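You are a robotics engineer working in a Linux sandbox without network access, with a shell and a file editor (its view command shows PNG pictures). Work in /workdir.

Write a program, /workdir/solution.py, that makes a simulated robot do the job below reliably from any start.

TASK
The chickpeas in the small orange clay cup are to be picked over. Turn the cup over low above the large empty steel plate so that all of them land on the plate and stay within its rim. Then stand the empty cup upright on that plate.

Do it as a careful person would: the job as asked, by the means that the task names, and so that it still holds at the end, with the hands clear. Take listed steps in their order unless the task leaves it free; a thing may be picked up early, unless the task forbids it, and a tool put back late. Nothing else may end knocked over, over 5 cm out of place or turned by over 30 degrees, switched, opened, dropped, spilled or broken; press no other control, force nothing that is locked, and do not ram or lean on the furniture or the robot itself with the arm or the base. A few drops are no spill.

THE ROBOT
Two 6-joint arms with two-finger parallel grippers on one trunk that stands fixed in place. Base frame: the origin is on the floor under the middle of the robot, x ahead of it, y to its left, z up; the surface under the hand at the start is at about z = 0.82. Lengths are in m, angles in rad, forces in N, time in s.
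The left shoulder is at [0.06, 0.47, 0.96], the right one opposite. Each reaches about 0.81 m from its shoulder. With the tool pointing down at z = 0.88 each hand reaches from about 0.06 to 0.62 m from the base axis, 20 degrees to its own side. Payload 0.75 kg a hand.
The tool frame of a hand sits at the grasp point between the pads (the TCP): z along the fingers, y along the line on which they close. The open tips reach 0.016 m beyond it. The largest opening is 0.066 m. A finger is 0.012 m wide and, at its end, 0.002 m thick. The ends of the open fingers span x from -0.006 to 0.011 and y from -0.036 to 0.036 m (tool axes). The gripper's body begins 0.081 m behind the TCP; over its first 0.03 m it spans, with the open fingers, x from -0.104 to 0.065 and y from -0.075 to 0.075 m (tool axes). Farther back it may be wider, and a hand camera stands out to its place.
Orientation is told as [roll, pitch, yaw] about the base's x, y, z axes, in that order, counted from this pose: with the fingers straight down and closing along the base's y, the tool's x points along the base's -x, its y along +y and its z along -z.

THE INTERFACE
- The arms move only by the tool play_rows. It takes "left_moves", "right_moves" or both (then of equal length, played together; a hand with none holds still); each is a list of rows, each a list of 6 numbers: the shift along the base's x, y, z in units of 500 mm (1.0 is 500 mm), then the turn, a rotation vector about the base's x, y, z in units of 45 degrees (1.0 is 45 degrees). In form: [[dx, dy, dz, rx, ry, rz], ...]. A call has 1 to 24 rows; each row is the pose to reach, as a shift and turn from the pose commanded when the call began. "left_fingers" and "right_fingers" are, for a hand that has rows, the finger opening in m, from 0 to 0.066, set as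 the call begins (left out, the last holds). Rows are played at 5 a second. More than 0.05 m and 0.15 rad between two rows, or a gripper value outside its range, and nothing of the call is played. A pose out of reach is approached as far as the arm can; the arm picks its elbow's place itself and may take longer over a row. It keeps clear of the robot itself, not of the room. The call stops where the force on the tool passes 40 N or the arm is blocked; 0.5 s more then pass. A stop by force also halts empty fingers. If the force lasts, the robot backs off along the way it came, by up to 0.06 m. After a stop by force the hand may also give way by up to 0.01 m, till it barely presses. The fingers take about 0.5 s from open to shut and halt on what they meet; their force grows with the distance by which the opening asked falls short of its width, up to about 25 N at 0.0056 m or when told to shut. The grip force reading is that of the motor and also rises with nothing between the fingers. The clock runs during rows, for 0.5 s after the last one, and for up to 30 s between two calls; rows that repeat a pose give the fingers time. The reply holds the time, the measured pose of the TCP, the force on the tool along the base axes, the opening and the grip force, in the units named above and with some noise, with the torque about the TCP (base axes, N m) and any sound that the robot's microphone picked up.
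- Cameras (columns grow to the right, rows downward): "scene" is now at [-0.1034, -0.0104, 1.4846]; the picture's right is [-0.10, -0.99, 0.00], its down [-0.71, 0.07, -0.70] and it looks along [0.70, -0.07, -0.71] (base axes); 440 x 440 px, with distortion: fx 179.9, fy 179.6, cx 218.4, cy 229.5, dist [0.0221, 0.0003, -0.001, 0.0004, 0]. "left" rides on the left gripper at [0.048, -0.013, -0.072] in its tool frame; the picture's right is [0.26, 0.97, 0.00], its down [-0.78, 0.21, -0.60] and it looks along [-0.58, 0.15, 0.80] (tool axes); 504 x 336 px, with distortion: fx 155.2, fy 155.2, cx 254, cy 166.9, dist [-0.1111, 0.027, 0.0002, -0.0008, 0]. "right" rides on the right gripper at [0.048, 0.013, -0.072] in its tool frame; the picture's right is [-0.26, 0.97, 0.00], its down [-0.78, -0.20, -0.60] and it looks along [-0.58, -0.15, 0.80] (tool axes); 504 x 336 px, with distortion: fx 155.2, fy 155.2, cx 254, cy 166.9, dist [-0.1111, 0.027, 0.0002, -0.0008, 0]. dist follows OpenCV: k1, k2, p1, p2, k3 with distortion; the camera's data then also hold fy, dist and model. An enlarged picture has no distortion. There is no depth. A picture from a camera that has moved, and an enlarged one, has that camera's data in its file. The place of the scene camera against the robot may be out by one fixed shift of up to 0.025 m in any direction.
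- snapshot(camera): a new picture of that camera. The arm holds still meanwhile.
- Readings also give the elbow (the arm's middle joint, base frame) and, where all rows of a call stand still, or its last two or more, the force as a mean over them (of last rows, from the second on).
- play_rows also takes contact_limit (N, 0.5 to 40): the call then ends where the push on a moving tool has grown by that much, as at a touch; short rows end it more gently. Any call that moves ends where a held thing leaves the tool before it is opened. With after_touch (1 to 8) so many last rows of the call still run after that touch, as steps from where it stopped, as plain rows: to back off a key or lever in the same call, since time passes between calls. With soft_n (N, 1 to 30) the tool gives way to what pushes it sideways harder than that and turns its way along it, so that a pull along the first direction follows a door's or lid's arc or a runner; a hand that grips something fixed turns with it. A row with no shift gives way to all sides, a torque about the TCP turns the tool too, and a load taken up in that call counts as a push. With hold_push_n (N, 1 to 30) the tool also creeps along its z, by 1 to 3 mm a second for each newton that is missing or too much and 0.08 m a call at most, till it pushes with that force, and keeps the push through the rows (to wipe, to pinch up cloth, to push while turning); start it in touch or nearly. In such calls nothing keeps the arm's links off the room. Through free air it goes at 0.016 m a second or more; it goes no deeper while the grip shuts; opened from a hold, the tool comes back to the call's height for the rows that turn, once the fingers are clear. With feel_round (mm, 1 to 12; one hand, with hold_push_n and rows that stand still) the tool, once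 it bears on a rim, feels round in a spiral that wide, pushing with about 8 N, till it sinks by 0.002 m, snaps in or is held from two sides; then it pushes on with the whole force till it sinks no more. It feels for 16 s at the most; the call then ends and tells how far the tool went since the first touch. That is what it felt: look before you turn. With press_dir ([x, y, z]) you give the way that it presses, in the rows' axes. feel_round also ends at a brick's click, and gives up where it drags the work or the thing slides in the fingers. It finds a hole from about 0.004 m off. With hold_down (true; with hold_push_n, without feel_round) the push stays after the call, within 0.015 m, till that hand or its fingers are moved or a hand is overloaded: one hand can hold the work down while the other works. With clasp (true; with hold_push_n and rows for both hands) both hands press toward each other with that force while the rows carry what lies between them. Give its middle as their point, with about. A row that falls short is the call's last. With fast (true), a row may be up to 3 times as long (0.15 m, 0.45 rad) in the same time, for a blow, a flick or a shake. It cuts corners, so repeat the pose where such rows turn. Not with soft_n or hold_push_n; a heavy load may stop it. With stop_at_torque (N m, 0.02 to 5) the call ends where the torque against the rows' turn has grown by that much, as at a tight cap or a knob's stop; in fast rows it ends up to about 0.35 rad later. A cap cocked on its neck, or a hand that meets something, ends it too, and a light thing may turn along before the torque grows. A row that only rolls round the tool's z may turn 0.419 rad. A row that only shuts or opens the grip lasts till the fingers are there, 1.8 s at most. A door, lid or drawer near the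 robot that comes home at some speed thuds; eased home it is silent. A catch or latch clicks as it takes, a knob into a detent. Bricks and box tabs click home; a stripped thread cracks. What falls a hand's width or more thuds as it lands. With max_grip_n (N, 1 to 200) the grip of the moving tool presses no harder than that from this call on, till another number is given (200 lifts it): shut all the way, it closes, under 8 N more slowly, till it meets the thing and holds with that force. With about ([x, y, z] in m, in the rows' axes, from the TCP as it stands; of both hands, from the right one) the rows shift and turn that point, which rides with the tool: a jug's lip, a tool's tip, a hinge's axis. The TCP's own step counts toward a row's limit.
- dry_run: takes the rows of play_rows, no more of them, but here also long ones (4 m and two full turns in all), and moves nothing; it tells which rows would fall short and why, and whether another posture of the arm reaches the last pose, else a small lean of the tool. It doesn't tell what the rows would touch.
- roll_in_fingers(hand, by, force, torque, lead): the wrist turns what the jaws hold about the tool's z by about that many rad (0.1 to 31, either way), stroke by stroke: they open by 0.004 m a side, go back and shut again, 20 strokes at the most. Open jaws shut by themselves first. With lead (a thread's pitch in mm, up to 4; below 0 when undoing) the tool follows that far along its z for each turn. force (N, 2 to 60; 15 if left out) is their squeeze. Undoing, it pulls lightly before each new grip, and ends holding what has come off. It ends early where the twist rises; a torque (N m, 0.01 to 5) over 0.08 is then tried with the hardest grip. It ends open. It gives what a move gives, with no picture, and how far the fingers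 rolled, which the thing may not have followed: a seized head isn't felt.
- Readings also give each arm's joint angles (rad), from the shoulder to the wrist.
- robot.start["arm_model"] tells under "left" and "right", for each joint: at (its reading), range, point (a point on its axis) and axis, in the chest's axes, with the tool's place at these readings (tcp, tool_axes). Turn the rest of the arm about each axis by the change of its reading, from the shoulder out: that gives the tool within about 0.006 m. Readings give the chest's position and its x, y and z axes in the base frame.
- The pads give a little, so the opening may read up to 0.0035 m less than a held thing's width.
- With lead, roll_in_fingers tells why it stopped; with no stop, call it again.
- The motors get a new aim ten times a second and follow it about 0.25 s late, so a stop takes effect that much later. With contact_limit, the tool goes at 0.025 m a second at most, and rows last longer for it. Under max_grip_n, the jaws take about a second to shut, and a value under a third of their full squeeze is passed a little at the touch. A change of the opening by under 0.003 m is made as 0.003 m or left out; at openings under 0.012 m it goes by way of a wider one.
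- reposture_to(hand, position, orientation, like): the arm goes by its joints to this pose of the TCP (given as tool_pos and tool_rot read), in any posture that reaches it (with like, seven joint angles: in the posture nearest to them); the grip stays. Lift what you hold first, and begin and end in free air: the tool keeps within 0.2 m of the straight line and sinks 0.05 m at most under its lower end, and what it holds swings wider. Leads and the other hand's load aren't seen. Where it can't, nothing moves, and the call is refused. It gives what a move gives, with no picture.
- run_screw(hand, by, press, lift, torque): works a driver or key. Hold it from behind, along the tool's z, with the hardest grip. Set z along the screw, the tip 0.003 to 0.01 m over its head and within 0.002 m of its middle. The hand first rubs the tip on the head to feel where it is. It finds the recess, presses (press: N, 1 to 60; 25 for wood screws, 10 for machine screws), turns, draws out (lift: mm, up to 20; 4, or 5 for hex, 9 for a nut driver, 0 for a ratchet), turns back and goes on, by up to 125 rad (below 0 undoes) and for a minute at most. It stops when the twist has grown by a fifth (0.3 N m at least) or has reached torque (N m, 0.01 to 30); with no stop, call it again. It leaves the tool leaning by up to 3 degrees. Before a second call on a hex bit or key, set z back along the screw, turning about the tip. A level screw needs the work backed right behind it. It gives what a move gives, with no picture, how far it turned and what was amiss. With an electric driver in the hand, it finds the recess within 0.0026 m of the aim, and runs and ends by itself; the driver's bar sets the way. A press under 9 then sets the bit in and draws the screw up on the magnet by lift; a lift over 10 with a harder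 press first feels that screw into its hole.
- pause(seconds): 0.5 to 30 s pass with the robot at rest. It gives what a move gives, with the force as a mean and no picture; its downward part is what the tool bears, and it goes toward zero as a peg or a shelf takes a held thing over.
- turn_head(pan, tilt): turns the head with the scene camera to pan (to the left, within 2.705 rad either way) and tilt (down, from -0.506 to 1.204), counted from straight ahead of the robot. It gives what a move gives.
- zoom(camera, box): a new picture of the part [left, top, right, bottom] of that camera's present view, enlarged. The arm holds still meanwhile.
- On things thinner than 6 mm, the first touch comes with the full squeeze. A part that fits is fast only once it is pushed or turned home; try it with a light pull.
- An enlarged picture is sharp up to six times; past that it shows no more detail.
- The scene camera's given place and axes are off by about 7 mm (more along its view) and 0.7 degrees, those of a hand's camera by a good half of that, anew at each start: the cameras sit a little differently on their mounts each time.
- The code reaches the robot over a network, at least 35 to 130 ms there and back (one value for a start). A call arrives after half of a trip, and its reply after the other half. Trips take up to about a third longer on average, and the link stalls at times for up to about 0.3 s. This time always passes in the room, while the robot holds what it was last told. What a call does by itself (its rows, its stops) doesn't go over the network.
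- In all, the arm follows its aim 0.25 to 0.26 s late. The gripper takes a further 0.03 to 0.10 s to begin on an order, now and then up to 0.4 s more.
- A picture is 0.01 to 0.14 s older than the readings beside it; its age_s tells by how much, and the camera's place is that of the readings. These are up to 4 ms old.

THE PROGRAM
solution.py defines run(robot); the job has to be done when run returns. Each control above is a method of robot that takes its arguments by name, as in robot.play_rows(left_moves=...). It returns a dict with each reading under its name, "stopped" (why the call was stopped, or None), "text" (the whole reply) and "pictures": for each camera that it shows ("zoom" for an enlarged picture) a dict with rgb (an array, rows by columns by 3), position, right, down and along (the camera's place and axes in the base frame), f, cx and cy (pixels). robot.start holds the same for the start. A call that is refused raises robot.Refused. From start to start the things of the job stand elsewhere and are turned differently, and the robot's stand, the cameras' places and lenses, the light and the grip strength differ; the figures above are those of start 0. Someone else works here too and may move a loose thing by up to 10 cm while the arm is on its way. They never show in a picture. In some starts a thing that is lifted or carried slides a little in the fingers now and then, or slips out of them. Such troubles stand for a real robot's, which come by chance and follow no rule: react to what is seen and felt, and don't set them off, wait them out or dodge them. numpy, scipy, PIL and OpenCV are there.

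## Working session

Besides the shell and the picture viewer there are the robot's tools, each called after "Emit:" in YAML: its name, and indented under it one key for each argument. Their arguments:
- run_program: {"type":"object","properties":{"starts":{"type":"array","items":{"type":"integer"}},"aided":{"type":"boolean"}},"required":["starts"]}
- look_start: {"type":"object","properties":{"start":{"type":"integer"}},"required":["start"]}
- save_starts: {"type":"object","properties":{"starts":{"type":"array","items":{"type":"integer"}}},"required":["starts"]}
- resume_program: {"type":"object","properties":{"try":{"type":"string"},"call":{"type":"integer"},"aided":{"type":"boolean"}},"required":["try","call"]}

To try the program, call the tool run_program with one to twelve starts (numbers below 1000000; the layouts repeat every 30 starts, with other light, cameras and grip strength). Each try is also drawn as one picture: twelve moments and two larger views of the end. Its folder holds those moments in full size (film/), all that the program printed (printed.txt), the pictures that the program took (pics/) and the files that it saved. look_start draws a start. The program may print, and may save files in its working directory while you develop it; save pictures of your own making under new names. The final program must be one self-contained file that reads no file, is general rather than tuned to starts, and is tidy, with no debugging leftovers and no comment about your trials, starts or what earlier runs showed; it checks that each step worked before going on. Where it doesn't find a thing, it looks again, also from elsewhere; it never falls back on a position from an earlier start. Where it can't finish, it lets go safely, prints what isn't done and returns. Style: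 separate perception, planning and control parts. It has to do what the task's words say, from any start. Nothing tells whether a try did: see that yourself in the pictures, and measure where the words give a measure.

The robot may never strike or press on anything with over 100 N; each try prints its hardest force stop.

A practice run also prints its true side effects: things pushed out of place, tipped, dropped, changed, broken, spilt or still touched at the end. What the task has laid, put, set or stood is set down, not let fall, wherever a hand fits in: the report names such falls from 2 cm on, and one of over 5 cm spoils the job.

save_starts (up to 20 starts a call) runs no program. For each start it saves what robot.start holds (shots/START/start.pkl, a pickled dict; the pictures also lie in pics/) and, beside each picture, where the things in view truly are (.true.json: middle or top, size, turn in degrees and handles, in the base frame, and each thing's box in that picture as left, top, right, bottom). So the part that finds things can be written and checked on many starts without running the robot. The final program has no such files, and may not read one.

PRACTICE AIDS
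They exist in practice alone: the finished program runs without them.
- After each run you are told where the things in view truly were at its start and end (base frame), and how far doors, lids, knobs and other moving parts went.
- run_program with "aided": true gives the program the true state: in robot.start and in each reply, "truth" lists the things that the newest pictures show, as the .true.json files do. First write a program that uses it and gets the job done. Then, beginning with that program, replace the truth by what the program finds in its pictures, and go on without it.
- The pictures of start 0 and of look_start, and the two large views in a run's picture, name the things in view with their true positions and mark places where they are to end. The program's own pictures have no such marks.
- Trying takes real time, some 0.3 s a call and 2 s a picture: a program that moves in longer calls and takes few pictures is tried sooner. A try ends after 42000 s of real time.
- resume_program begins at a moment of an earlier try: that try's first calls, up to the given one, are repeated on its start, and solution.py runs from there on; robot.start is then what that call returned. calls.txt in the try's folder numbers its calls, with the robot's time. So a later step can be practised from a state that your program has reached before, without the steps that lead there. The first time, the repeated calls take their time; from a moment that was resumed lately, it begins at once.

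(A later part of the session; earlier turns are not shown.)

```bash
cd /workdir; cat src/c_hand.py; cat src/e_control.py
```

```text
FINGER_EDGES = np.array([  # an open finger's silhouette from the hand camera, in tool axes
    [[0.018, 0.0526, -0.031], [0.008, 0.036, 0.015]],
    [[0.008, 0.033, 0.015], [-0.001, 0.033, 0.015]],
    [[-0.001, 0.033, 0.015], [-0.0167, 0.037, -0.031]]])


def finger_outline(view, pose):
    points, normals = [], []
    for side in (1, -1):
        for (first, last), count in zip(FINGER_EDGES * [1, side, 1], (14, 5, 14)):
            along = np.linspace(first, last, count + 2)
            pixels = view.project(placed(pose, along))
            points.append(along[1:-1])
            normals.append(-side * normals_of(pixels[2:] - pixels[:-2]))
    return np.concatenate(points), np.concatenate(normals)


def find_mount(views, nominal):
    """The camera's true pose on the tool, from the open fingers in pictures with
    different backgrounds, or None."""
    view = views[0].seen_from(nominal)
    shade = np.mean([np.log(blurred(each.brightness(), 0.6) + 15) for each in views], axis=0)
    points, normals = finger_outline(view, (np.zeros(3), np.eye(3)))
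    shifts = lattice(*[span(0.0135, 0.0015)] * 3)
    pixels = view.project(points + shifts[:, None])
    contrast = sample(shade, pixels + 2.5 * normals) - sample(shade, pixels - 2.5 * normals)
    best = shifts[np.clip(contrast, -0.2, 0.5).mean(1).argmax()]
    fit = fit_outline(view, -shade, finger_outline, (best, np.eye(3)), [0.004] * 3 + [0.005] * 3,
                      (0.003, 0.002, 0.001), least=0.08)
    return compose(inverse(fit.pose), nominal) if fit.support > 0.6 else None


@dataclass
class Sighting:
    """An upright thing of known height as a hand camera saw it."""
    view: View
    joints: np.ndarray
    fit: Fit
    place: tuple  # roughly where it stands; the same for all sightings until it is moved


def fit_joint_offsets(kinematics, mount, sightings):
    """The offsets of the joint readings that make the sightings agree, and the worst
    misfit that is left."""
    doubt = np.radians([0.3, 1.0, 1.0, 2.0, 2.0, 1.5])
    places = sorted({each.place for each in sightings})

    def misfits(trial):
        for each in sightings:
            camera = compose(kinematics.pose(each.joints + trial[:6] * doubt), mount)
            shift = trial[6:].reshape(-1, 2)[places.index(each.place)] * 0.01
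            yield each.fit.edges.misfit(each.view.seen_from(camera),
                                        (each.place + at_height(shift, 0.0), np.eye(3)))

    best = least_squares(lambda trial: np.r_[np.concatenate([*misfits(trial)]) / 0.003, trial[:6]],
                         np.zeros(6 + 2 * len(places))).x
    return best[:6] * doubt, max(np.sqrt(np.mean(each ** 2)) for each in misfits(best))


WORK_AREA = lattice(np.arange(0.2, 0.76, 0.007), span(0.62, 0.007), [COUNTER_Z])


class SceneCamera:
    """The head's camera.  Its shift brings what it sees into the frame of a hand."""

    GAZES = ((0.0, 0.88), (0.0, 1.05), (0.45, 0.8), (-0.45, 0.8))  # (pan, tilt)

    def __init__(self, robot):
        self.robot = robot
        self.whole = None
        self.shift = np.zeros(3)

    def aim(self, pan, tilt):
        self.robot.turn_head(pan=pan, tilt=tilt)
        self.whole = View(self.robot.snapshot(camera="scene")["pictures"]["scene"])

    def close_up(self, middle, radius, height):
        points = middle + np.r_[circle(radius, 0.0), circle(radius, height)]
        box = self.whole.box_round(points - self.shift)
        if box is None:
            raise Setback("the place to look at is outside the head's view")
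        view = View(self.robot.zoom(camera="scene", box=box)["pictures"]["zoom"])
        return view.seen_from(shifted(view.pose, self.shift))

    def survey(self):
        """The middle of the plate's rim, wherever it is, and the cup's foot or else None."""
        best = None
        for gaze in self.GAZES:
            plate, cup = self.look_over_counter(gaze)
            if cup is not None:
                return plate, cup
            if best is None and plate is not None:
                best = gaze
        plate, cup = self.look_over_counter(best) if best else (None, None)
        if plate is None:
            raise Setback("the large plate is not to be seen")
        return plate, cup

    def look_over_counter(self, gaze):
        """The plate and the cup, or None for either.  The plate's rim sets the camera's height."""
        self.aim(*gaze)
        view = self.close_up(np.array([0.48, 0.48 * np.sin(gaze[0]), COUNTER_Z]), 0.46, 0.0)
        fit = find_plate(view, WORK_AREA + UP * (PLATE_RIM_Z - COUNTER_Z),
                         (0.02, 0.02, 0.02, 0, 0, 0))
        plate = fit and self.plate_near(fit.pose[0], 0.02, height_doubt=0.03)
        if plate is None:
            return None, None
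        rise = UP * (PLATE_RIM_Z - plate[2])
        self.shift += rise
        fit = find_cup(view.seen_from(shifted(view.pose, rise)), WORK_AREA,
                       (0.02, 0.02, 0.003, 0.02, 0.02, 0), np.eye(3))
        return plate + rise, fit and self.cup_near(fit.pose[0])

    def plate_near(self, guess, doubt, height_doubt=0.0):
        view = self.close_up(guess, PLATE_RADIUS + doubt + 0.01, 0.0)
        centres = guess + lattice(span(doubt, 0.005), span(doubt, 0.005), span(height_doubt, 0.015))
        fit = find_plate(view, centres, (0.02, 0.02, height_doubt, 0, 0, 0))
        return fit and fit.pose[0]

    def cup_near(self, guess):
        view = self.close_up(guess, 0.11, CUP_HEIGHT)
        fit = find_cup(view, guess + lattice(span(0.03, 0.005), span(0.03, 0.005), [0.0]),
                       (0.02, 0.02, 0.003, 0.02, 0.02, 0), np.eye(3))
        return fit and fit.pose[0]

    def plate_now(self, last):
        """The plate where it was last seen or, if it has been moved, round about."""
        rough = self.plate_near(last, 0.13)
        plate = None if rough is None else self.plate_near(rough, 0.02)
        if plate is None:
            raise Setback("the plate is not to be seen")
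        return plate

    def peas_on(self, plate):
        return find_peas(self.close_up(plate, PLATE_RADIUS + 0.01, 0.0), plate)

    def strays_round(self, plate, clutter):
        return find_strays(self.close_up(at_height(plate, COUNTER_Z), 0.26, 0.0), plate, clutter)

    def clutter_round(self, cup, plate):
        views = [self.close_up(at_height(middle, COUNTER_Z), radius, 0.0)
                 for middle, radius in ((cup, 0.22), (plate, 0.26))]
        return Clutter(views, at_height((cup + plate) / 2, COUNTER_Z),
                       [cup + CUP_CORNERS, plate + PLATE_RIM, plate + PLATE_RIM - UP * 0.015])


class HandCamera:
    """An arm's camera.  It finds its own mount, and the arm's offsets from what it sees."""

    def __init__(self, robot, arm):
        self.robot, self.arm = robot, arm
        self.whole = View(robot.start["pictures"][arm.side])
        self.nominal = self.mount = compose(inverse(arm.pose), self.whole.pose)
        self.finger_views = [self.whole]
        self.sightings = []

    @property
    def pose(self):
        return compose(self.arm.pose, self.mount)

    def picture(self):
        view = View(self.robot.snapshot(camera=self.arm.side)["pictures"][self.arm.side])
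        return view.seen_from(self.pose)

    def close_up(self, points):
        box = self.whole.seen_from(self.pose).box_round(points)
        if box is None:
            return self.picture()
        view = View(self.robot.zoom(camera=self.arm.side, box=box)["pictures"]["zoom"])
        return view.seen_from(self.pose)

    def check_mount(self):
        """Look at the open fingers once more; tells whether they are found."""
        self.finger_views.append(self.picture())
        mount = find_mount(self.finger_views, self.nominal)
        self.mount = mount or self.mount
        return mount is not None

    def calibrate(self, view, fit, height):
        """Learn from a thing that is known to stand upright at a height."""
        own = tuple(at_height(fit.pose[0], height))
        earlier = [each.place for each in self.sightings[-1:] if apart(each.place, own) < 0.04]
        for place in earlier + [own]:
            sighting = Sighting(view, self.arm.joints, fit, place)
            offsets, misfit = fit_joint_offsets(self.arm.kinematics, self.mount,
                                                self.sightings + [sighting])
            if misfit < (0.003 if place is own else 0.0015):
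                self.sightings.append(sighting)
                self.arm.offsets = offsets
                break
        return sighting

    def pose_in(self, sighting):
        """The pose of a sighted thing by all that has been learnt since."""
        tool = self.arm.kinematics.pose(sighting.joints + self.arm.offsets)
        seen = compose(inverse(sighting.view.pose), sighting.fit.pose)
        return compose(compose(tool, self.mount), seen)

    def sight_plate(self, guess):
        view = self.close_up(guess + circle(PLATE_RADIUS + 0.06, 0.0))
        centres = guess + lattice(span(0.06, 0.005), span(0.06, 0.005), span(0.02, 0.01))
        fit = find_plate(view, centres, (0.02, 0.02, 0.02, 0.04, 0.04, 0))
        if fit is None:
            raise Setback("the hand camera does not see the plate")
        return self.calibrate(view, fit, PLATE_RIM_Z)

    def cup(self, guess, doubt, tilt_doubt=0.05):
        """A close-up and the upright cup's best fit in it, or None for the fit."""
        radius = CUP_RADIUS + doubt + 0.006
        view = self.close_up(guess + np.r_[circle(radius, -0.015),
                                           circle(radius, CUP_HEIGHT + 0.015)])
        step = min(doubt / 4, 0.007)
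        round_about = guess + lattice(span(doubt, step), span(doubt, step), span(0.016, 0.008))
        fits = [find_cup(view, feet, (0.02, 0.02, 0.02, tilt_doubt, tilt_doubt, 0), np.eye(3))
                for feet in (guess[None], round_about)]
        return view, max(filter(None, fits), key=lambda fit: fit.support, default=None)

    def cup_anywhere(self):
        """The foot of an upright cup, wherever it stands in the picture, or None."""
        view = self.picture()
        areas = [WORK_AREA[apart(WORK_AREA, middle) < 0.12]
                 for middle in lattice([0.3, 0.45, 0.6], span(0.45, 0.15))]
        fits = [find_cup(view, area, (0.02, 0.02, 0.01, 0.05, 0.05, 0), np.eye(3)) for area in areas]
        fit = max(filter(None, fits), key=lambda fit: fit.support, default=None)
        fit = fit and self.cup(fit.pose[0], 0.02)[1]
        return at_height(fit.pose[0], COUNTER_Z) if fit and fit.support > 0.8 else None

    def standing_cup(self, guess, doubt, ground=None):
        """The foot of the cup near the guess or, if it has been moved, round about.
        With the height of its ground given, the sighting also serves to calibrate."""
        view, fit = self.cup(guess, doubt)
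        if fit is None:
            view, fit = self.cup(guess, 0.13)
            if fit is not None:
                view, fit = self.cup(fit.pose[0], 0.02)
        if fit is None:
            raise Setback("the hand camera does not see the cup")
        pose = fit.pose if ground is None else self.pose_in(self.calibrate(view, fit, ground))
        return placed(pose, CUP_MIDDLE) - CUP_MIDDLE

    def sees_upright_cup(self, guess):
        fit = self.cup(guess, 0.02, tilt_doubt=0.15)[1]
        return fit is not None and tilt_of(fit.pose[1]) < np.radians(8)

    def sees_peas_in_cup(self, guess):
        fit = self.cup(guess, 0.03, tilt_doubt=0.02)[1]
        if fit is None:
            raise Setback("the hand camera does not see the cup")
        mouth = placed(fit.pose, circle(CUP_RADIUS, CUP_HEIGHT))
        return shows_peas_in_cup(self.close_up(mouth), fit.pose)

    def held_cup(self, grip):
        """The cup's pose in the tool's axes, or None.  It may have slid and swung since."""
        view = self.picture().seen_from(compose(inverse(grip), self.mount))
        leeway = (0.01, 0.005, 0.01, 0.05, 0.15, 0)
        best = find_cup(view, np.zeros((1, 3)), leeway, np.eye(3))
        to_beat = best.support + 0.08 if best else 0.0
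        middles = CUP_MIDDLE + lattice(span(0.03, 0.005), [0.0], span(0.03, 0.005) - 0.01)
        for axes in map(about_y, (0.0, -0.3, -0.6, -0.9, 0.3)):
            fit = find_cup(view, middles - axes @ CUP_MIDDLE, leeway, axes)
            if fit and fit.support > to_beat:
                best, to_beat = fit, fit.support
        return best and compose(grip, best.pose)


# ----------------------------------------------------------------------- control

class Arm:
    """Moves one arm.  Its poses are true ones, as far as the offsets are known."""

    SOFTNESS = np.array([0.0, 0.07, 0.046, 0.17, 0.105, 0.0])  # sag for each m of lever
    FRICTION = np.array([0.003, 0.010, 0.008, 0.003, 0.004, 0.003])
    FRICTION_PER_SAG = np.array([0.0, 0.45, 0.0, 0.0, 0.0, 0.0])

    def __init__(self, robot, side):
        self.robot, self.side = robot, side
        self.kinematics = Kinematics(robot.start, side)
        self.offsets = np.zeros(6)  # true joint angles less their readings
        self.way = np.zeros(6, int)  # each joint's last way: 0 backward, 1 forward
        self.learnt_lag = np.zeros((2, 6))  # for each way
        self.read(robot.start)
        self.command = self.joints

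    @property
    def pose(self):
        return self.kinematics.pose(self.joints + self.offsets)

    def read(self, reply):
        self.joints = self.kinematics.from_reading(reply[self.side + "_joint angles"])
        self.gap = reply[self.side + "_finger_gap"]
        self.squeeze = reply[self.side + "_grasp_force"]

    def take(self, reply):
        self.read(reply)
        if reply["stopped"] or "out of reach" in reply["text"]:
            self.command = self.joints - self.lag(self.joints)
            raise Setback(f"the {self.side} arm stopped: {reply['stopped'] or 'out of reach'}")

    def lag(self, joints):
        """How far sag and friction leave each joint from its command."""
        sag = self.SOFTNESS * self.kinematics.levers(joints)
        friction = self.FRICTION + self.FRICTION_PER_SAG * np.abs(sag)
        return sag + (1 - 2 * self.way) * friction + np.choose(self.way, self.learnt_lag)

    def joints_for(self, pose):
        joints = self.kinematics.joints(pose)
        if joints is None:
            raise Setback(f"a pose is out of the {self.side} arm's reach")
        return joints - self.offsets

    def swing_to(self, pose):
        """Go by the joints, through free air, into the posture that all paths assume."""
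        joints = self.joints_for(pose)
        position, axes = self.kinematics.pose(joints)
        reply = self.robot.reposture_to(
            hand=self.side, position=position.tolist(), like=self.kinematics.to_reading(joints),
            orientation=Rotation.from_matrix(axes @ TOOL_DOWN).as_euler("xyz").tolist())
        self.way, self.command = (joints > self.joints).astype(int), joints
        self.learnt_lag[:] = 0.0
        self.take(reply)

    def play(self, commands, **options):
        """Play joint commands as rows, in as few calls as may be."""
        poses = through([self.kinematics.pose(each) for each in (self.command, *commands)],
                        0.045, 0.14)
        origin = self.kinematics.pose(self.command)
        for first in range(0, len(poses), 22):
            part = poses[first:first + 22]
            rows = [[*(position - origin[0]) / 0.5, *turn_between(origin[1], axes) / (np.pi / 4)]
                    for position, axes in part]
            self.take(self.robot.play_rows(**{self.side + "_moves": np.array(rows).tolist()},
                                           **options))
            origin = part[-1]
        self.command = commands[-1]

    def move(self, *poses, step=0.025, angle_step=0.1, in_touch=False):
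        """Follow straight ways through the poses.  The commands lead each joint by its lag,
        which is learnt anew from every free move."""
        path = through([self.pose, *poses], step, angle_step)
        for part in np.array_split(np.arange(len(path)), -(-len(path) // 16)):
            start, old_way, mark, commands = self.joints, self.way, self.joints, []
            for index in part:
                joints = self.joints_for(path[index])
                moves = np.abs(joints - mark) > 0.0015
                self.way = np.where(moves, joints > mark, self.way).astype(int)
                mark = np.where(moves, joints, mark)
                commands.append(joints - self.lag(joints))
            self.play(commands + commands[-1:] * int(part[-1] == len(path) - 1))
            if not in_touch:
                surprise = (self.joints - joints) * (mark != start)
                affected = (np.arange(2)[:, None] == self.way) | (self.way == old_way)
                self.learnt_lag = np.clip(self.learnt_lag + surprise * affected, -0.03, 0.03)

    def reach(self, *poses, within=0.004, **pace):
        """Move, then correct what is left over."""
        self.move(*poses, **pace)
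        for _ in range(3):
            if np.linalg.norm(self.pose[0] - poses[-1][0]) < within:
                break
            self.move(poses[-1])

    def set_fingers(self, opening):
        self.play([self.command] * 4, **{self.side + "_fingers": opening})

    def lower_onto(self, pose):
        """Sink to about this pose until what the hand holds stands, then stop pressing."""
        for depth in (0.007, 0.013, 0.02):
            self.move(shifted(pose, -UP * depth), step=0.004, in_touch=True)
            if self.pose[0][2] > pose[0][2] - depth + 0.0045:
                self.play([self.joints - self.lag(self.joints)] * 2)
                return
        raise Setback("the cup did not come to stand")

    def back_off(self):
        back, up = leaving_poses(self.pose)
        self.move(back, step=0.009)
        self.move(up, step=0.02)

    def park(self):
        """Go straight up, clear of the cup, and then out of the head's view."""
        parked = (np.array([0.29, 0.45 * self.kinematics.side, 1.13]), tool_axes(0.0, 1.45))
        position, axes = self.pose
        clear = (at_height(position, CLEAR_Z), axes)
        if position[2] < CLEAR_Z - 0.02 and self.kinematics.joints(clear) is not None:
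            self.move(clear, step=0.02)
        if np.linalg.norm(position - parked[0]) > 0.04:
            self.swing_to(parked)
```

```bash
cd /workdir; cat src/d_plan.py
```

```text
# ---------------------------------------------------------------------- planning

# The pads bear on the cup above its centre of weight, where it still widens upward.
GRASP_PITCH = np.radians(40)
GRASP_HEIGHT = 0.031  # of the TCP over the cup's foot
GRASP_DEPTH = 0.017  # of the TCP beyond the cup's axis
# The cup is not quite round.  Across its flatter sides the pads bear off its axis, so it may swing.
FLAT_GAP = 0.0548  # fingers that shut further than this have met such sides
FLAT_TO_WIDE = np.pi / 8
# The stages of the way to the grasp, as (distance short of it, rise)
DESCENT = ((0.088, 0.087), (0.083, 0.064), (0.078, 0.042), (0.073, 0.022), (0.068, 0.004))
ADVANCE = ((0.04, 0.0), (0.02, 0.0), (0.0, 0.0))
CARRY_Z = PLATE_RIM_Z + 0.018  # of the cup's foot
CLEAR_Z = COUNTER_Z + 0.18  # of the TCP, for swinging the empty hand
POUR_GAP = 0.02  # between the cup and the plate's floor
POUR_BEYOND = 0.035  # of the TCP beyond the plate's middle; the peas land well behind it
RELAY_COST = 1.2  # of standing the cup on the counter for the other arm
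HEADINGS = np.arange(-1.9, 1.91, 0.1)

HAND = np.array([(x, side * y, z) for side in (1, -1) for x, y, z in (
    (0.010, 0.036, 0.016),  # fingertips
    (0.018, 0.053, -0.030), (0.020, 0.075, -0.055),  # backs of the fingers
    (0.056, 0.025, -0.068), (0.065, 0.025, -0.081),  # camera
    (0.030, 0.075, -0.081), (0.030, 0.075, -0.111), (-0.030, 0.075, -0.081),  # rail
    (-0.102, 0.021, -0.096), (-0.111, 0.021, -0.117))])  # bracket on the back
LOWER_HAND = HAND[HAND[:, 0] > 0]

# (distance short of a thing, rise, pitch)
PLATE_VIEWS = [(back, 0.19, 1.55 - 2 * back) for back in np.arange(0.09, 0.37, 0.03)]
CUP_VIEWS = [(back, 0.185, 1.6 - 3 * back) for back in (0.13, 0.16, 0.19, 0.22, 0.25)]


def is_rolled(pose):
    """Whether the hand has left the attitude in which it carries the cup."""
    return abs(pose[1][2, 1]) > 0.35 or pose[1][2, 0] > 0.6


def heading_of(pose):
    return bearing(pose[1][:, 2] if is_rolled(pose) else np.cross(pose[1][:, 1], UP))


def grasp_pose(foot, heading, short=0.0, rise=0.0):
    return (foot + level(heading) * (GRASP_DEPTH - short) + UP * (GRASP_HEIGHT + rise),
            tool_axes(heading, GRASP_PITCH))


USUAL_GRIP = inverse(grasp_pose(np.zeros(3), 0.0))  # the cup's pose in the tool's axes


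def has_slid(grip):
    """Whether the cup sits too far from where it was gripped to be turned over safely."""
    shift = placed(grip, CUP_MIDDLE) - placed(USUAL_GRIP, CUP_MIDDLE)
    return np.linalg.norm(shift) > 0.011 or tilt_of(USUAL_GRIP[1].T @ grip[1]) > np.radians(14)


def holding_pitch(grip):
    axis = grip[1][:, 2]
    return np.arctan2(-axis[2], -axis[0])


def holding_pose(grip, foot, heading):
    """The tool's pose with which the held cup is upright with its foot at a place."""
    sideways = np.arcsin(grip[1][1, 2])
    axes = turn(level(heading) * sideways) @ tool_axes(heading, holding_pitch(grip))
    return foot - axes @ grip[0], axes


def carrying_pose(grip, foot, heading):
    return holding_pose(grip, at_height(foot, CARRY_Z), heading)


def is_round_cup(pose, foot):
    """Whether open fingers at this pose are on both sides of the standing cup."""
    ahead, aside, up = (foot - pose[0]) @ about_z(heading_of(pose))
    return abs(ahead) < 0.035 and abs(aside) < 0.015 and -up < CUP_HEIGHT + 0.01


def leaving_poses(pose):
    """Draw the open fingers back from round the cup, then up."""
    behind = -level(heading_of(pose))
    return [shifted(pose, behind * 0.045 + UP * 0.01), shifted(pose, behind * 0.07 + UP * 0.09)]


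def turning_poses(grip, spot, heading, sense):
    """Roll the cup over, then level the hand to turn it further; all as low as is safe."""
    steps = [(roll, np.interp(roll, [0, np.pi], [holding_pitch(grip), 0.63]))
             for roll in np.linspace(0, np.pi, 13)]
    steps += [(np.pi, pitch) for pitch in np.linspace(0.63, 0.03, 6)[1:]]
    poses = []
    for roll, pitch in steps:
        axes = tool_axes(heading, pitch, sense * roll)
        cup_below = -(placed(grip, CUP_CORNERS) @ axes[2]).min()
        hand_below = -(HAND @ axes[2]).min()
        cup_clears = np.interp(roll, [0, np.pi / 2], [CARRY_Z, PLATE_FLOOR_Z + POUR_GAP])
        height = max(cup_clears + cup_below, PLATE_RIM_Z + 0.016 + hand_below)
        poses.append((at_height(spot, height), axes))
    return poses


def righting_poses(grip, pose, sense):
    """The way back from anywhere in the turning, a little higher to clear the peas."""
    poses = turning_poses(grip, pose[0], heading_of(pose), sense)
    nearest = np.argmin([np.linalg.norm(turn_between(pose[1], each[1])) for each in poses])
    lowest = poses[0][0][2]
    return [(at_height(position, max(position[2] + 0.008, lowest)), axes)
            for position, axes in poses[nearest:0:-1]] + poses[:1]


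def strain(kinematics, poses):
    """How near a path comes to the arm's limits: 0 well inside, infinite beyond.
    Near full stretch the joints' friction alone would read as a force that stops the arm."""
    stretch = max(kinematics.stretch(pose) for pose in poses)
    if stretch > 0.95:
        return np.inf
    path = []
    for pose in poses:
        joints = kinematics.joints(pose)
        if joints is None or joints[4] < 0.3 or (path and np.abs(joints - path[-1]).max() > 1.6):
            return np.inf
        path.append(joints)
    bend = min(joints[4] for joints in path)
    return max(0.0, 0.55 - bend) / 0.25 + max(0.0, stretch - 0.89) / 0.035


def way_strain(kinematics, first, last):
    """The strain on the straight way to a pose; none if its beginning is not yet known."""
    return strain(kinematics, straight(first, last, 0.05, 0.25)) if first else 0.0


def hand_points(poses):
    return np.concatenate([placed(pose, LOWER_HAND) for pose in poses])


def rim_crowding(poses, plate):
    """How near the hand comes to the plate's rim: 0 well clear, over 3 touching."""
    points = hand_points(poses)
    beside = np.maximum(np.abs(apart(points, plate) - (PLATE_RADIUS - 0.004)) - 0.012, 0.0)
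    above = points[:, 2] - PLATE_RIM_Z
    gap = np.where(beside > 0, np.hypot(beside, np.maximum(above, 0.0)), above)
    return 3 * max(0.0, 1 - gap.min() / 0.015) ** 2


def crowding(poses, clutter):
    """How near the hand comes to other things."""
    clearance = clutter.clearance(hand_points(poses))
    return (np.maximum(0.0, 1 - clearance / 0.03) ** 2).sum() / len(poses)


def cheapest(options):
    """Of (cost, ...) tuples the cheapest with a finite cost, or None."""
    return min((each for each in options if each and np.isfinite(each[0])),
               key=lambda each: each[0], default=None)


def plan_view(kinematics, thing, choices):
    """The first of the views of a thing that is in easy reach, or None."""
    heading = bearing(thing - kinematics.shoulder)
    poses = ((thing - level(heading) * back + UP * rise, tool_axes(heading, pitch))
             for back, rise, pitch in choices)
    return next((pose for pose in poses if strain(kinematics, [pose]) < 0.6), None)


def overview_pose(kinematics):
    return np.array([0.27, 0.13 * kinematics.side, 1.07]), tool_axes(0.0, 1.2)


def plan_regrip(kinematics, foot, heading, plate, clutter):
    """(cost, headings) that take the open fingers round the cup to where it is wider, or None."""
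    def crowded(pose):
        return crowding([pose], clutter) + rim_crowding([pose], plate)

    options, at_first = [], crowded(grasp_pose(foot, heading))
    for share in (1.0, -1.0, 0.7, -0.7):
        headings = heading + share * np.linspace(0, FLAT_TO_WIDE, 4)[1:]
        poses = [grasp_pose(foot, each) for each in headings]
        worse = max(0.0, crowded(poses[-1]) - at_first)
        if worse < 1.2:
            poses.append(carrying_pose(USUAL_GRIP, foot, headings[-1]))
            options.append((worse + strain(kinematics, poses) + 4 * (1 - abs(share)), headings))
    return cheapest(options)


def plan_grasp(kinematics, foot, plate, clutter, onward=None, headings=HEADINGS):
    """(cost, heading) of the best grasp, from which the arm can go on to a pose, or None."""
    def cost(heading):
        high, *low = [grasp_pose(foot, heading, *stage)
                      for stage in (DESCENT[0], DESCENT[-1], *ADVANCE)]
        total = strain(kinematics, [high, *low])
        if np.isinf(total):
            return total
        total += crowding(low, clutter) + rim_crowding(low, plate)
        if onward is None:
            return total + 0.2 * abs(heading)
        lifted = carrying_pose(USUAL_GRIP, foot, heading)
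        return (total + 0.5 * way_strain(kinematics, lifted, onward)
                + 0.2 * abs(heading - heading_of(onward)))

    best = None
    for total, heading in sorted((cost(heading), heading) for heading in headings):
        if total >= (best[0] if best else np.inf):
            break
        regrip = plan_regrip(kinematics, foot, heading, plate, clutter)
        best = cheapest([best, (total + (0.25 * regrip[0] if regrip else 1.0), heading)])
    return best


def plan_hold(kinematics, grip, middle, heading):
    """(cost, pose) for carrying the cup where it is, or as near to that as is in reach."""
    inward = level(bearing(kinematics.shoulder - middle))
    poses = {back: carrying_pose(grip, middle + inward * back, heading)
             for back in np.arange(0.0, 0.25, 0.01)}
    return cheapest((200 * back + strain(kinematics, [pose]), pose) for back, pose in poses.items())


def plan_pour(kinematics, plate, grip, coming_from=None):
    """(cost, poses) of the best way to turn the cup over above the plate, or None."""
    best = None
    for offset in sorted(lattice([0.0, -0.01, -0.02], span(0.02, 0.01)), key=np.linalg.norm):
        off_middle = (np.linalg.norm(offset) / 0.02) ** 2
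        if best and best[0] <= off_middle:
            break
        shape = turning_poses(grip, at_height(offset + [POUR_BEYOND, 0.0], 0.0), 0.0, kinematics.side)
        for heading in HEADINGS[np.abs(HEADINGS) < 1.0]:
            poses = [compose((at_height(plate, 0.0), about_z(heading)), pose) for pose in shape]
            cost = off_middle + 0.3 * abs(heading) + strain(kinematics, poses)
            if np.isfinite(cost):
                cost += 0.5 * way_strain(kinematics, coming_from, poses[0])
            best = cheapest([best, (cost, poses)])
    return best


def plan_aside(kinematics, plate, clutter, grip, coming_from):
    """(cost, foot, heading) for holding the cup where the head sees all the plate, or None."""
    options = []
    for direction, heading in lattice(np.radians([90, 105, 120]), span(0.8, 0.2)):
        foot = plate + level(kinematics.side * direction) * (PLATE_RADIUS + 0.07)
        pose = carrying_pose(grip, foot, heading)
        hiding = 2 * max(0.0, kinematics.side * heading) + (direction - np.pi / 2)
        options.append((way_strain(kinematics, coming_from, pose) + crowding([pose], clutter)
                        + hiding + 0.3 * abs(heading), foot, heading))
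    return cheapest(options)


def setting_cost(kinematics, grip, foot, heading, plate, coming_from):
    """The cost of standing the held cup at a place and leaving it there, and the low poses."""
    above = carrying_pose(grip, foot, heading)
    usual = grasp_pose(foot, heading)
    back, up = leaving_poses(usual)
    low = [holding_pose(grip, foot, heading), usual, *straight(usual, back, 0.025, 1.0)]
    cost = strain(kinematics, [above, *low, up])
    if np.isfinite(cost):
        cost += rim_crowding(low, plate) + 0.5 * way_strain(kinematics, coming_from, above)
        cost += 0.3 * abs(heading - (heading_of(coming_from) if coming_from else 0.0))
    return cost, low


def plan_stand(kinematics, plate, peas, grip, coming_from):
    """(cost, foot, heading) for standing the cup on a free part of the plate, or None."""
    feet = at_height(plate, PLATE_FLOOR_Z) + patch(0.081, 0.0, 0.01)
    room = apart(feet[:, None], peas).min(1, initial=1.0) - CUP_PROFILE[0][1]
    costs = 4 * np.maximum(0.0, 1 - room / 0.03) ** 2 + (apart(feet, plate) / 0.07) ** 2
    best = None
    for index in np.argsort(costs):
        if best and best[0] <= costs[index] + 0.5:
            break
        for heading in span(1.2, 0.2):
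            cost, _ = setting_cost(kinematics, grip, feet[index], heading, plate, coming_from)
            best = cheapest([best, (cost + costs[index], feet[index], heading)])
    return best


def resting_places(home, plate, clutter):
    """Where the cup may stand for a while: where it came from, and on bare counter."""
    feet = at_height(home, COUNTER_Z) + lattice(span(0.3, 0.03), span(0.48, 0.03), [0.0])
    feet = feet[apart(feet, plate) > PLATE_RADIUS + 0.065]
    margin = np.r_[circle(0.025, 0.0, 8), circle(0.05, 0.0, 16), [[-0.085, 0.0, 0.0]]]
    feet = list(feet[clutter.is_bare(feet[:, None] + margin).all(1)])
    return feet + [home] * int(abs(apart(home, plate) - PLATE_RADIUS) > CUP_RADIUS)


def plan_rest(giver, grip, coming_from, taker, onward, here, feet, plate, clutter):
    """(cost, foot, heading) for standing the cup at one of some places near here, such that
    an arm can take it from there and go on to a pose; or None."""
    best = None
    for foot in sorted(feet, key=lambda foot: apart(foot, here)):
        far = (20 if has_slid(grip) else 3) * apart(foot, here)
        if best and best[0] <= far + 0.3:
            break
        taking = plan_grasp(taker, foot, plate, clutter, onward, span(1.2, 0.2))
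        for heading in span(1.6, 0.2) if taking else ():
            cost, low = setting_cost(giver, grip, foot, heading, plate, coming_from)
            cost += taking[0] + crowding(low, clutter) + far
            best = cheapest([best, (cost, foot, heading)])
    return best


def plan_route(holder, other, grip, coming_from, cup, plate, clutter):
    """(cost, next pose, rest) for an arm that has lifted the cup, or None.  It pours itself,
    or else rest is the foot and heading at which it leaves the cup for the other arm."""
    own, theirs = plan_pour(holder, plate, grip, coming_from), plan_pour(other, plate, USUAL_GRIP)
    options = [own and (own[0], own[1][0], None)]
    if theirs and (not own or own[0] > theirs[0] + RELAY_COST):
        rest = plan_rest(holder, grip, coming_from, other, theirs[1][0], cup,
                         resting_places(cup, plate, clutter), plate, clutter)
        options.append(rest and (theirs[0] + RELAY_COST + rest[0],
                                 carrying_pose(grip, *rest[1:]), rest[1:]))
    return cheapest(options)


def plan_start(kinematics, other, cup, plate, clutter):
    """(cost, pose to go on to) if this arm picks the cup up, or None."""
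    route = (plan_grasp(kinematics, cup, plate, clutter)
             and plan_route(kinematics, other, USUAL_GRIP, None, cup, plate, clutter))
    grasp = route and plan_grasp(kinematics, cup, plate, clutter, route[1])
    return grasp and (grasp[0] + route[0], route[1])


def plan_look_inside(kinematics, foot, coming_from):
    """(cost, poses) that roll the hand camera to above the standing cup and, with the
    last pose, away again; or None."""
    options = []
    for heading, beyond in lattice(span(1.2, 0.2), [0.022, 0.008, -0.006]):
        ahead, above = level(heading), foot + UP * (CUP_HEIGHT + 0.07)
        poses = [(above - ahead * 0.04, tool_axes(heading, 0.7, kinematics.side * roll))
                 for roll in np.linspace(0, np.pi, 5)]
        poses += [(above + shift, poses[-1][1])
                  for shift in (ahead * beyond - UP * 0.02, UP * 0.06 - ahead * 0.07)]
        cost = strain(kinematics, poses) + way_strain(kinematics, coming_from, poses[0])
        options.append((cost + 0.3 * abs(heading - heading_of(coming_from)) + 40 * (0.022 - beyond),
                        poses))
    return cheapest(options)
```

```bash
cd /workdir; cat src/f_job.py; cat dev/tail.py; cat dev/t17.py
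```

```text
# ----------------------------------------------------------------------- the job

def needed(plan, lack):
    """What a plan holds after its cost."""
    if plan is None:
        raise Setback(lack)
    return plan[1:]


class Job:
    ATTEMPTS = 10
    MOST_TURNS = 2

    def __init__(self, robot):
        self.troubles = (Setback, robot.Refused)
        self.scene = SceneCamera(robot)
        self.arms = [Arm(robot, side) for side in ("right", "left")]
        self.cameras = {arm: HandCamera(robot, arm) for arm in self.arms}
        self.arm = self.arms[0]  # the one at work
        self.takers = self.arms  # those that may pick the cup up next
        self.plate = self.cup = None  # the middle of the rim, and where the foot last stood
        self.clutter = None
        self.grip = None  # the cup's pose in the tool's axes while it is held
        self.turns = 0
        self.poured = self.landed = self.stood = False

    @property
    def camera(self):
        return self.cameras[self.arm]

    @property
    def held(self):
        return compose(self.arm.pose, self.grip)

    def other(self, arm):
        return next(each for each in self.arms if each is not arm)

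    def do(self):
        """Work from fresh looks until the job is done; gives what is left undone."""
        for _ in range(self.ATTEMPTS):
            try:
                self.free_hand()
                self.survey()
                if self.poured and self.stood:
                    strays = self.scene.strays_round(self.plate, self.clutter)
                    self.landed = self.landed and len(strays) < 2
                    break
                self.attempt()
            except self.troubles as trouble:
                print("Setback:", trouble)
        else:
            self.give_up()
        steps = {"pouring all the chickpeas onto the plate": self.poured and self.landed,
                 "standing the empty cup on the plate": self.poured and self.stood}
        return [step for step, done in steps.items() if not done]

    def attempt(self):
        arms, self.takers = self.takers, self.arms
        starts = {arm: plan_start(arm.kinematics, self.other(arm).kinematics, self.cup,
                                  self.plate, self.clutter) for arm in arms}
        onward, self.arm = needed(cheapest(plan and (*plan, arm) for arm, plan in starts.items()),
                                  "the arms cannot bring the cup to the plate")
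        by_head, sighting = self.look_at_plate()
        self.cup = self.cup + self.tie_scene_to_hand(by_head, sighting)
        self.pick_up(onward)
        self.tie_scene_to_hand(by_head, sighting)
        route = plan_route(self.arm.kinematics, self.other(self.arm).kinematics, self.grip,
                           self.arm.pose, self.cup, self.plate, self.clutter)
        _, rest = needed(route, "the cup cannot be brought on to the plate")
        if rest:
            self.carry(*rest, firmly=True)
            self.set_down(*rest)
            self.takers = [self.other(self.arm)]
            return
        if not self.poured:
            self.pour()
        self.stand_on_plate()
        self.look_inside()

    # Looking

    def survey(self):
        for arm in self.arms:
            arm.park()
        self.plate, cup = self.scene.survey()
        self.cup = self.search_by_hand() if cup is None else cup
        self.clutter = self.scene.clutter_round(self.cup, self.plate)
        self.stood = self.stood and apart(self.cup, self.plate) < PLATE_FLOOR_RADIUS

    def search_by_hand(self):
        """Look for the cup from above the counter, with each hand in turn."""
        for arm in self.arms:
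            arm.swing_to(overview_pose(arm.kinematics))
            cup = self.cameras[arm].cup_anywhere()
            arm.park()
            if cup is not None:
                return cup
        self.stood = False
        raise Setback("no upright cup is to be seen")

    def move_to_view(self, thing, choices):
        pose = plan_view(self.arm.kinematics, thing, choices)
        if pose is None:
            raise Setback(f"the {self.arm.side} hand cannot get a view")
        self.arm.move(pose, step=0.04)
        self.camera.check_mount()

    def look_at_plate(self):
        """Where the head's camera alone puts the plate, and the hand's sighting of it."""
        self.move_to_view(self.plate, PLATE_VIEWS)
        self.plate = self.scene.plate_now(self.plate)
        return self.plate - self.scene.shift, self.camera.sight_plate(self.plate)

    def tie_scene_to_hand(self, by_head, sighting):
        """Shift all that the head sees so that it agrees with the hand; gives that shift."""
        shift = at_height(self.camera.pose_in(sighting)[0] - by_head - self.scene.shift, 0.0)
        self.scene.shift += shift
        self.clutter.shift += shift
        self.plate = self.plate + shift
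        return shift

    def plate_has_moved(self):
        last, self.plate = self.plate, self.scene.plate_now(self.plate)
        return apart(last, self.plate) > 0.01

    def track_cup(self, doubt, ground=None):
        last, self.cup = self.cup, self.camera.standing_cup(self.cup, doubt, ground)
        if apart(last, self.cup) > doubt:
            raise Setback("the cup is no longer where it was")

    def leans_over(self, degrees):
        return tilt_of(self.held[1]) > np.radians(degrees)

    def check_grip(self, firmly=False):
        """Find the cup in the hand; if it is to be held firmly, it must not have slid."""
        halted = 0.02 < self.arm.gap < 0.064
        grip = self.camera.held_cup(self.grip) if halted else None
        if grip is None:
            if not halted or self.arm.squeeze < 0.5:
                self.grip = None
            raise Setback("the cup is not to be seen between the fingers")
        self.grip = grip
        if firmly and has_slid(grip):
            raise Setback("the cup has slid in the fingers")

    # Handling the cup

    def pick_up(self, onward):
        arm = self.arm
        ground = PLATE_FLOOR_Z if apart(self.cup, self.plate) < PLATE_RADIUS else COUNTER_Z
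        self.move_to_view(self.cup, CUP_VIEWS)
        self.cup = self.camera.standing_cup(self.cup, 0.03, ground)
        heading, = needed(plan_grasp(arm.kinematics, self.cup, self.plate, self.clutter, onward),
                          f"the cup is out of the {arm.side} arm's reach")
        self.descend_to_cup(heading, ground)
        for stage in ADVANCE:
            self.steer_round_cup(heading, stage)
        self.shut_on_cup(heading)
        if arm.gap < FLAT_GAP:
            self.grip_further_round(heading)
        self.hold_up()
        self.check_grip(firmly=True)

    def descend_to_cup(self, heading, ground):
        """Come down in front of the cup, keeping it in sight."""
        self.arm.move(grasp_pose(self.cup, heading, *DESCENT[0]))
        if not self.camera.check_mount():
            raise Setback("the hand camera does not see the fingers")
        self.track_cup(0.025, ground)
        for stage in DESCENT[1:]:
            self.arm.move(grasp_pose(self.cup, heading, *stage), step=0.013)
            self.track_cup(0.012, ground)

    def steer_round_cup(self, heading, stage=ADVANCE[-1]):
        """Bring the open fingers to both sides of the cup; they have little room."""
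        for _ in range(3):
            self.arm.move(grasp_pose(self.cup, heading, *stage), step=0.007, angle_step=0.05)
            self.track_cup(0.012)
            off = self.arm.pose[0] - grasp_pose(self.cup, heading, *stage)[0]
            if (np.abs(off @ about_z(heading)) < (0.003, 0.002, 0.003)).all():
                return

    def shut_on_cup(self, heading):
        self.grip = compose(inverse(self.arm.pose), (self.cup, about_z(heading)))
        self.stood = False
        self.arm.set_fingers(0.0)
        self.check_grip(firmly=True)

    def let_go(self):
        self.cup = self.held[0]
        self.arm.set_fingers(OPEN)
        self.grip = None

    def grip_further_round(self, heading):
        """Take the standing cup anew where it is wider, if there is room for that."""
        plan = plan_regrip(self.arm.kinematics, self.cup, heading, self.plate, self.clutter)
        if plan:
            self.let_go()
            for heading in plan[1]:
                self.steer_round_cup(heading)
            self.shut_on_cup(heading)

    def hold_up(self):
        """Lift the cup to the carrying height and hold it upright."""
        pose, held = self.arm.pose, self.held
        upright, = needed(plan_hold(self.arm.kinematics, self.grip, placed(held, CUP_MIDDLE),
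                                    heading_of(pose)), "the cup cannot be held upright")
        rise = CARRY_Z - placed(held, CUP_CORNERS)[:, 2].min()
        if rise > 0.005 and apart(pose[0], upright[0]) > 0.02:
            self.arm.move(shifted(pose, UP * rise), step=0.012)
        self.arm.reach(upright, step=0.012, within=0.006)

    def carry(self, foot, heading, firmly=False):
        """Take the cup to above a place in short legs, and look at it after each."""
        for _ in range(12):
            if self.held[0][2] < CARRY_Z - 0.009 or self.leans_over(12):
                self.hold_up()
            legs = straight(self.arm.pose, carrying_pose(self.grip, foot, heading), 0.1, 0.6)
            self.arm.move(legs[0], step=0.018)
            self.check_grip(firmly)
            if len(legs) == 1:
                return
        raise Setback("the cup does not get to its place")

    def bring_over_plate(self):
        """Carry the cup to where the turning begins; gives the turning's poses."""
        self.plate = self.scene.plate_now(self.plate)
        for _ in range(4):
            poses, = needed(plan_pour(self.arm.kinematics, self.plate, self.grip, self.arm.pose),
                            f"the plate is out of the {self.arm.side} arm's reach")
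            self.carry(compose(poses[0], self.grip)[0], heading_of(poses[0]), firmly=True)
            if not self.plate_has_moved():
                return poses
        raise Setback("the plate does not stay in place")

    def pour(self):
        poses = self.bring_over_plate()
        self.arm.reach(*poses[:7])
        self.check_grip(firmly=True)
        if self.plate_has_moved():
            raise Setback("the plate is no longer under the cup")
        self.arm.move(*poses[7:13], angle_step=0.07)
        self.arm.move(*poses[13:], angle_step=0.07)
        self.turns += 1
        self.poured = True
        self.check_grip()
        if not self.leans_over(115) and self.turns < self.MOST_TURNS:
            self.poured = False
            raise Setback("the cup has not turned over far enough")
        self.turn_back()

    def turn_back(self):
        self.arm.move(*righting_poses(self.grip, self.arm.pose, self.arm.kinematics.side))
        self.check_grip()

    def stand_on_plate(self):
        kinematics = self.arm.kinematics
        aside = plan_aside(kinematics, self.plate, self.clutter, self.grip, self.arm.pose)
        if aside:
            self.carry(*aside[1:])
        self.plate = self.scene.plate_now(self.plate)
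        peas = self.scene.peas_on(self.plate)
        self.landed = len(peas) > 50
        foot, heading = needed(plan_stand(kinematics, self.plate, peas, self.grip, self.arm.pose),
                               "no free part of the plate is in reach")
        self.carry(foot, heading)
        if self.plate_has_moved():
            raise Setback("the plate is no longer under the cup")
        self.set_down(foot, heading)
        self.stood = self.camera.sees_upright_cup(self.cup)

    def set_down(self, foot, heading):
        """From above a place: stand the cup there, let it go and draw back."""
        for _ in range(3):
            self.arm.reach(holding_pose(self.grip, foot + UP * 0.014, heading), step=0.01)
            self.check_grip()
            if not self.leans_over(5):
                break
        self.arm.lower_onto(holding_pose(self.grip, foot, heading))
        self.check_grip()
        if self.leans_over(12):
            raise Setback("the cup does not stand straight")
        self.release()

    def release(self):
        """Let go; the open fingers pass the cup only where it is narrow."""
        slid = has_slid(self.grip)
        self.let_go()
        if slid:
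            self.arm.reach(grasp_pose(self.cup, heading_of(self.arm.pose)), step=0.007)
        self.arm.back_off()

    def look_inside(self):
        """Make sure that no chickpea has stayed in the standing cup."""
        poses, = needed(plan_look_inside(self.arm.kinematics, self.cup, self.arm.pose),
                        "the hand cannot look into the cup")
        self.arm.move(*poses[:-1], angle_step=0.13)
        try:
            if self.camera.sees_peas_in_cup(self.cup):
                self.poured = self.turns >= self.MOST_TURNS
                self.landed = False
        finally:
            self.arm.move(poses[-1])

    # After a setback

    def free_hand(self):
        """Get the hand empty and clear, whatever it was doing."""
        arm = self.arm
        if self.grip is not None:
            self.put_down()
        if arm.gap < 0.02:  # the tips may be inside the cup
            arm.move(shifted(arm.pose, UP * 0.04))
        if arm.gap < 0.064:
            arm.set_fingers(OPEN)
        if self.cup is not None and is_round_cup(arm.pose, self.cup):
            arm.back_off()

    def put_down(self):
        """Stand the held cup on the plate if it is empty, else at the nearest place."""
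        arm = self.arm
        self.check_grip()
        if is_rolled(arm.pose):
            self.turn_back()
        if self.held[0][2] < PLATE_FLOOR_Z + 0.003 and not self.leans_over(12):
            return self.release()
        arm.set_fingers(0.0)
        self.plate = self.scene.plate_now(self.plate)
        if self.poured and plan_pour(arm.kinematics, self.plate, USUAL_GRIP):
            return self.stand_on_plate()
        feet = resting_places(self.cup, self.plate, self.clutter)
        if not self.turns:
            feet += list(at_height(self.plate, PLATE_FLOOR_Z) + circle(0.04, 0.0, 6))
        here = placed(self.held, CUP_MIDDLE)
        foot, heading = needed(plan_rest(arm.kinematics, self.grip, arm.pose, arm.kinematics, None,
                                         here, feet, self.plate, self.clutter),
                               "there is no place to put the cup down")
        if apart(foot, here) > 0.025:
            self.carry(foot, heading)
        self.set_down(foot, heading)

    def take_back(self):
        """Without looking, stand the held cup where it last stood."""
        heading = heading_of(self.arm.pose)
        if is_rolled(self.arm.pose):
            self.arm.move(*righting_poses(self.grip, self.arm.pose, self.arm.kinematics.side))
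        self.arm.move(carrying_pose(self.grip, self.cup, heading))
        self.arm.lower_onto(holding_pose(self.grip, self.cup, heading))
        self.release()

    def lower_and_let_go(self):
        """Leave the held cup, as it is, on whatever is under it."""
        height = placed(self.held, CUP_CORNERS)[:, 2].min() - COUNTER_Z
        self.arm.move(shifted(self.arm.pose, -UP * height), step=0.005, in_touch=True)
        self.let_go()

    def give_up(self):
        """Get rid of the cup in the gentlest way that works, and take the hand away."""
        def quietly(step):
            try:
                step()
            except self.troubles as trouble:
                print("Setback:", trouble)

        for step in (self.put_down, self.take_back, self.lower_and_let_go, self.let_go):
            if self.grip is not None:
                quietly(step)
        quietly(self.free_hand)
        quietly(self.arm.park)


def run(robot):
    undone = Job(robot).do()
    print("Not done: " + ", ".join(undone) + "." if undone else "Done.")


# ---- development logging
import pickle, traceback, functools, time
LOG=[]; LINES=[]
np.set_printoptions(suppress=True,linewidth=220,precision=1)
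def say(*a): LINES.append(f'[{len(LOG)-1}] '+' '.join(str(x) for x in a))
class Spy:
    def __init__(s,r): s._r=r; s.start=r.start; s.Refused=r.Refused; LOG.append(('start',{},r.start))
    def __getattr__(s,n):
        def f(**k):
            r=getattr(s._r,n)(**k); LOG.append((n,k,r))
            if r.get('stopped') or r.get('sound') or 'sound' in r['text'].lower() or 'heard' in r['text'].lower(): say('   !!',n,r.get('stopped'),[l for l in r['text'].split('\n') if 'sound' in l.lower() or 'heard' in l.lower()])
            return r
        return f
def wrap(owner,name,post):
    g=globals(); orig=g.get(name) if owner is None else getattr(owner,name,None)
    if orig is None: return
    @functools.wraps(orig)
    def f(*a,**k):
        t=time.process_time(); r=orig(*a,**k); post(r,time.process_time()-t,*a,**k); return r
    if owner is None: g[name]=f
    else: setattr(owner,name,f)
def tnow(): return next((r['t'] for n,k,r in LOG[::-1] if 't' in r),0)
def _mv(r,t,s,*poses,**k):
    e=(s.pose[0]-poses[-1][0])*1000; h=heading_of(s.pose)
    F=next(r for n,k,r in LOG[::-1] if 'left_tool_pos' in r)
    say(f'  move t={tnow()}',s.side,np.round(s.pose[0]*1000),'err(f,l,z)',np.array([e@level(h),e@level(h+np.pi/2),e[2]]),'ang',np.degrees(turn_between(poses[-1][1],s.pose[1])),'bend %.2f str %.3f'%(s.joints[4],s.kinematics.stretch(s.pose)),'gap',s.gap,'F',F[s.side+'_wrist_force'],'lag2',s.learnt_lag[:,1]*1000)
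wrap(Arm,'move',_mv)
QUIET=[0]
def _fit(r,t,v,*a,**k):
    if QUIET[0]: QUIET.append(r); return
    say('    fit',None if r is None else ('%.2f'%r.support,np.round(r.pose[0]*1000,1),'tilt %.1f'%np.degrees(tilt_of(r.pose[1]))),'%.1fs'%t); FITS.append((len(LOG)-1,v.pose,r))
FITS=[]
wrap(None,'find_cup',_fit); wrap(None,'find_plate',_fit)
wrap(None,'shows_peas_in_cup',lambda r,t,*a: say('  INSIDE',r))
wrap(None,'find_strays',lambda r,t,*a: say('  STRAYS',len(r)))
wrap(None,'find_mount',lambda r,t,v,n: say('  mount',r and (r[0]-n[0])*1000))
wrap(None,'fit_joint_offsets',lambda r,t,*a: say('  offsets',np.degrees(r[0]),'misfit %.2f'%(r[1]*1000)))
def _quiet(owner,name):
    g=globals(); orig=g[name] if owner is None else getattr(owner,name)
    def f(*a,**k):
        was=QUIET[0]; QUIET[0]=1
        try: return orig(*a,**k)
        finally: QUIET[0]=was
    if owner is None: g[name]=f
    else: setattr(owner,name,f)
def _held(r,t,s,g):
    if r is None: del QUIET[1:]; return say('  held: none')
    ax=r[1][:,2]; u=USUAL_GRIP[1]; mid=placed(r,CUP_MIDDLE)-placed(USUAL_GRIP,CUP_MIDDLE); fits=QUIET[1:]; del QUIET[1:]
    best=[f for f in fits if f and np.allclose(compose(g,f.pose)[0],r[0])][0]; FITS.append((len(LOG)-1,None,best))
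    say('  HELD t=%s'%tnow(),'mid(f,l,up)',mid@u*1000,'pitch %.1f side %.1f'%(np.degrees(np.arctan2(-ax[2],-ax[0])),np.degrees(ax[1])),'gap',s.arm.gap,'sq',s.arm.squeeze,'sup',[f and round(f.support,2) for f in fits],'tilt %.0f'%np.degrees(tilt_of(s.arm.pose[1]@r[1])),'%.1fs'%t)
_quiet(HandCamera,'held_cup'); wrap(HandCamera,'held_cup',_held)
def _loud(name,text): wrap(None,name,lambda r,t,k,*a,**kw: QUIET[0] or say(' '+name,k.side,r and text(r,*a),'%.1fs'%t))
_quiet(None,'plan_rest'); _quiet(None,'plan_route'); _quiet(None,'plan_start')
_loud('plan_grasp',lambda r,*a: np.round(r[:2],2).tolist())
_loud('plan_pour',lambda r,p,*a: ('%.2f'%r[0],(r[1][0][0]-p)*1000,'%.2f'%heading_of(r[1][0])))
_loud('plan_start',lambda r,*a: ('%.2f'%r[0],r[1][0]*1000))
_loud('plan_route',lambda r,*a: ('%.2f'%r[0],r[1][0]*1000,r[2] and 'RELAY %.1f'%r[2][1]))
for _n in('plan_rest','plan_aside'): _loud(_n,lambda r,*a: ('%.2f'%r[0],r[1]*1000,'%.1f'%r[2]))
_quiet(None,'plan_grasp'); _loud('plan_grasp',lambda r,*a: np.round(r[:2],2).tolist()); _loud('plan_regrip',lambda r,*a: '%.2f %.2f'%(r[0],r[1][-1]))
_loud('plan_look_inside',lambda r,*a: '%.2f'%r[0])
wrap(None,'plan_stand',lambda r,t,k,p,peas,*a,**kw: say(' plan_stand',len(peas),r and ('%.2f'%r[0],(r[1]-p)*1000,'%.2f'%r[2],'room %.0f'%(apart(peas,r[1]).min(initial=1)*1000-18)),'%.1fs'%t))
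def _step(name):
    orig=getattr(Job,name)
    def f(s,*a,**k): say('==',name,'t=%s'%tnow()); return orig(s,*a,**k)
    setattr(Job,name,f)
for _n,_f in list(vars(Job).items()):
    if callable(_f) and not _n.startswith('_') and _n not in('check_grip','leans_over','holds_cup','other','track_cup','move_to_view','tie_scene_to_hand'): _step(_n)
_init=Setback.__init__
def _sb(s,*a): say('SETBACK',*a); _init(s,*a)
Setback.__init__=_sb
_run=run
def run(robot):
    try: _run(Spy(robot))
    except Exception: say(traceback.format_exc()); print(traceback.format_exc()[-600:])
    finally:
        say('end t=%s'%tnow())
        open('trace.txt','w').write('\n'.join(LINES)+'\n')
        pickle.dump((LOG,[(i,p,f and (f.pose,f.edges.pixels,f.support)) for i,p,f in FITS]),open('log.pkl','wb'))
LAGS=[]
_play=Arm.play
def _pl(s,commands,**k):
    j0=s.joints; _play(s,commands,**k); LAGS.append((s.side,j0,s.joints,s.command,s.way.copy(),s.gap,len(LOG)-1))
Arm.play=_pl
_run2=run
def run(robot):
    try: _run2(robot)
    finally: pickle.dump(LAGS,open('lags.pkl','wb'))
"""strays in the last survey of logged tries"""
import sys; sys.path.insert(0,'dev')
from t8 import *
out=[]
for run in sys.argv[1:]:
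  for f in sorted(glob.glob(f'runs/{run}_start*/log.pkl')):
    LOG,F=pickle.load(open(f,'rb'))
    z=[i for i,(n,k,r) in enumerate(LOG) if n=='zoom' and k['camera']=='scene']
    v=View(LOG[z[-1]][2]['pictures']['zoom'])
    p=find_plate(v,lattice(np.arange(.25,.6,.007),np.arange(-.1,.4,.007),[PLATE_RIM_Z]),(.02,.02,.0,0,0,0))
    if not p: continue
    pl=p.pose[0]; cl=Clutter([v],at_height(pl,COUNTER_Z),[pl+PLATE_RIM]); st=find_strays(v,pl,cl)
    out.append(f"{f[5:-8].replace('start','')}:{len(st)}")
print(' '.join(out))
v=View(pickle.load(open('runs/032_start34/log.pkl','rb'))[0][162][2]['pictures']['zoom']); pl=find_plate(v,WORK_AREA+UP*.026,(.02,.02,0,0,0,0)).pose[0]
cl=Clutter([v],at_height(pl,COUNTER_Z),[pl+PLATE_RIM]); import itertools
print('spilt sample',len(find_strays(v,pl+[0,-.1,0],cl)))
```

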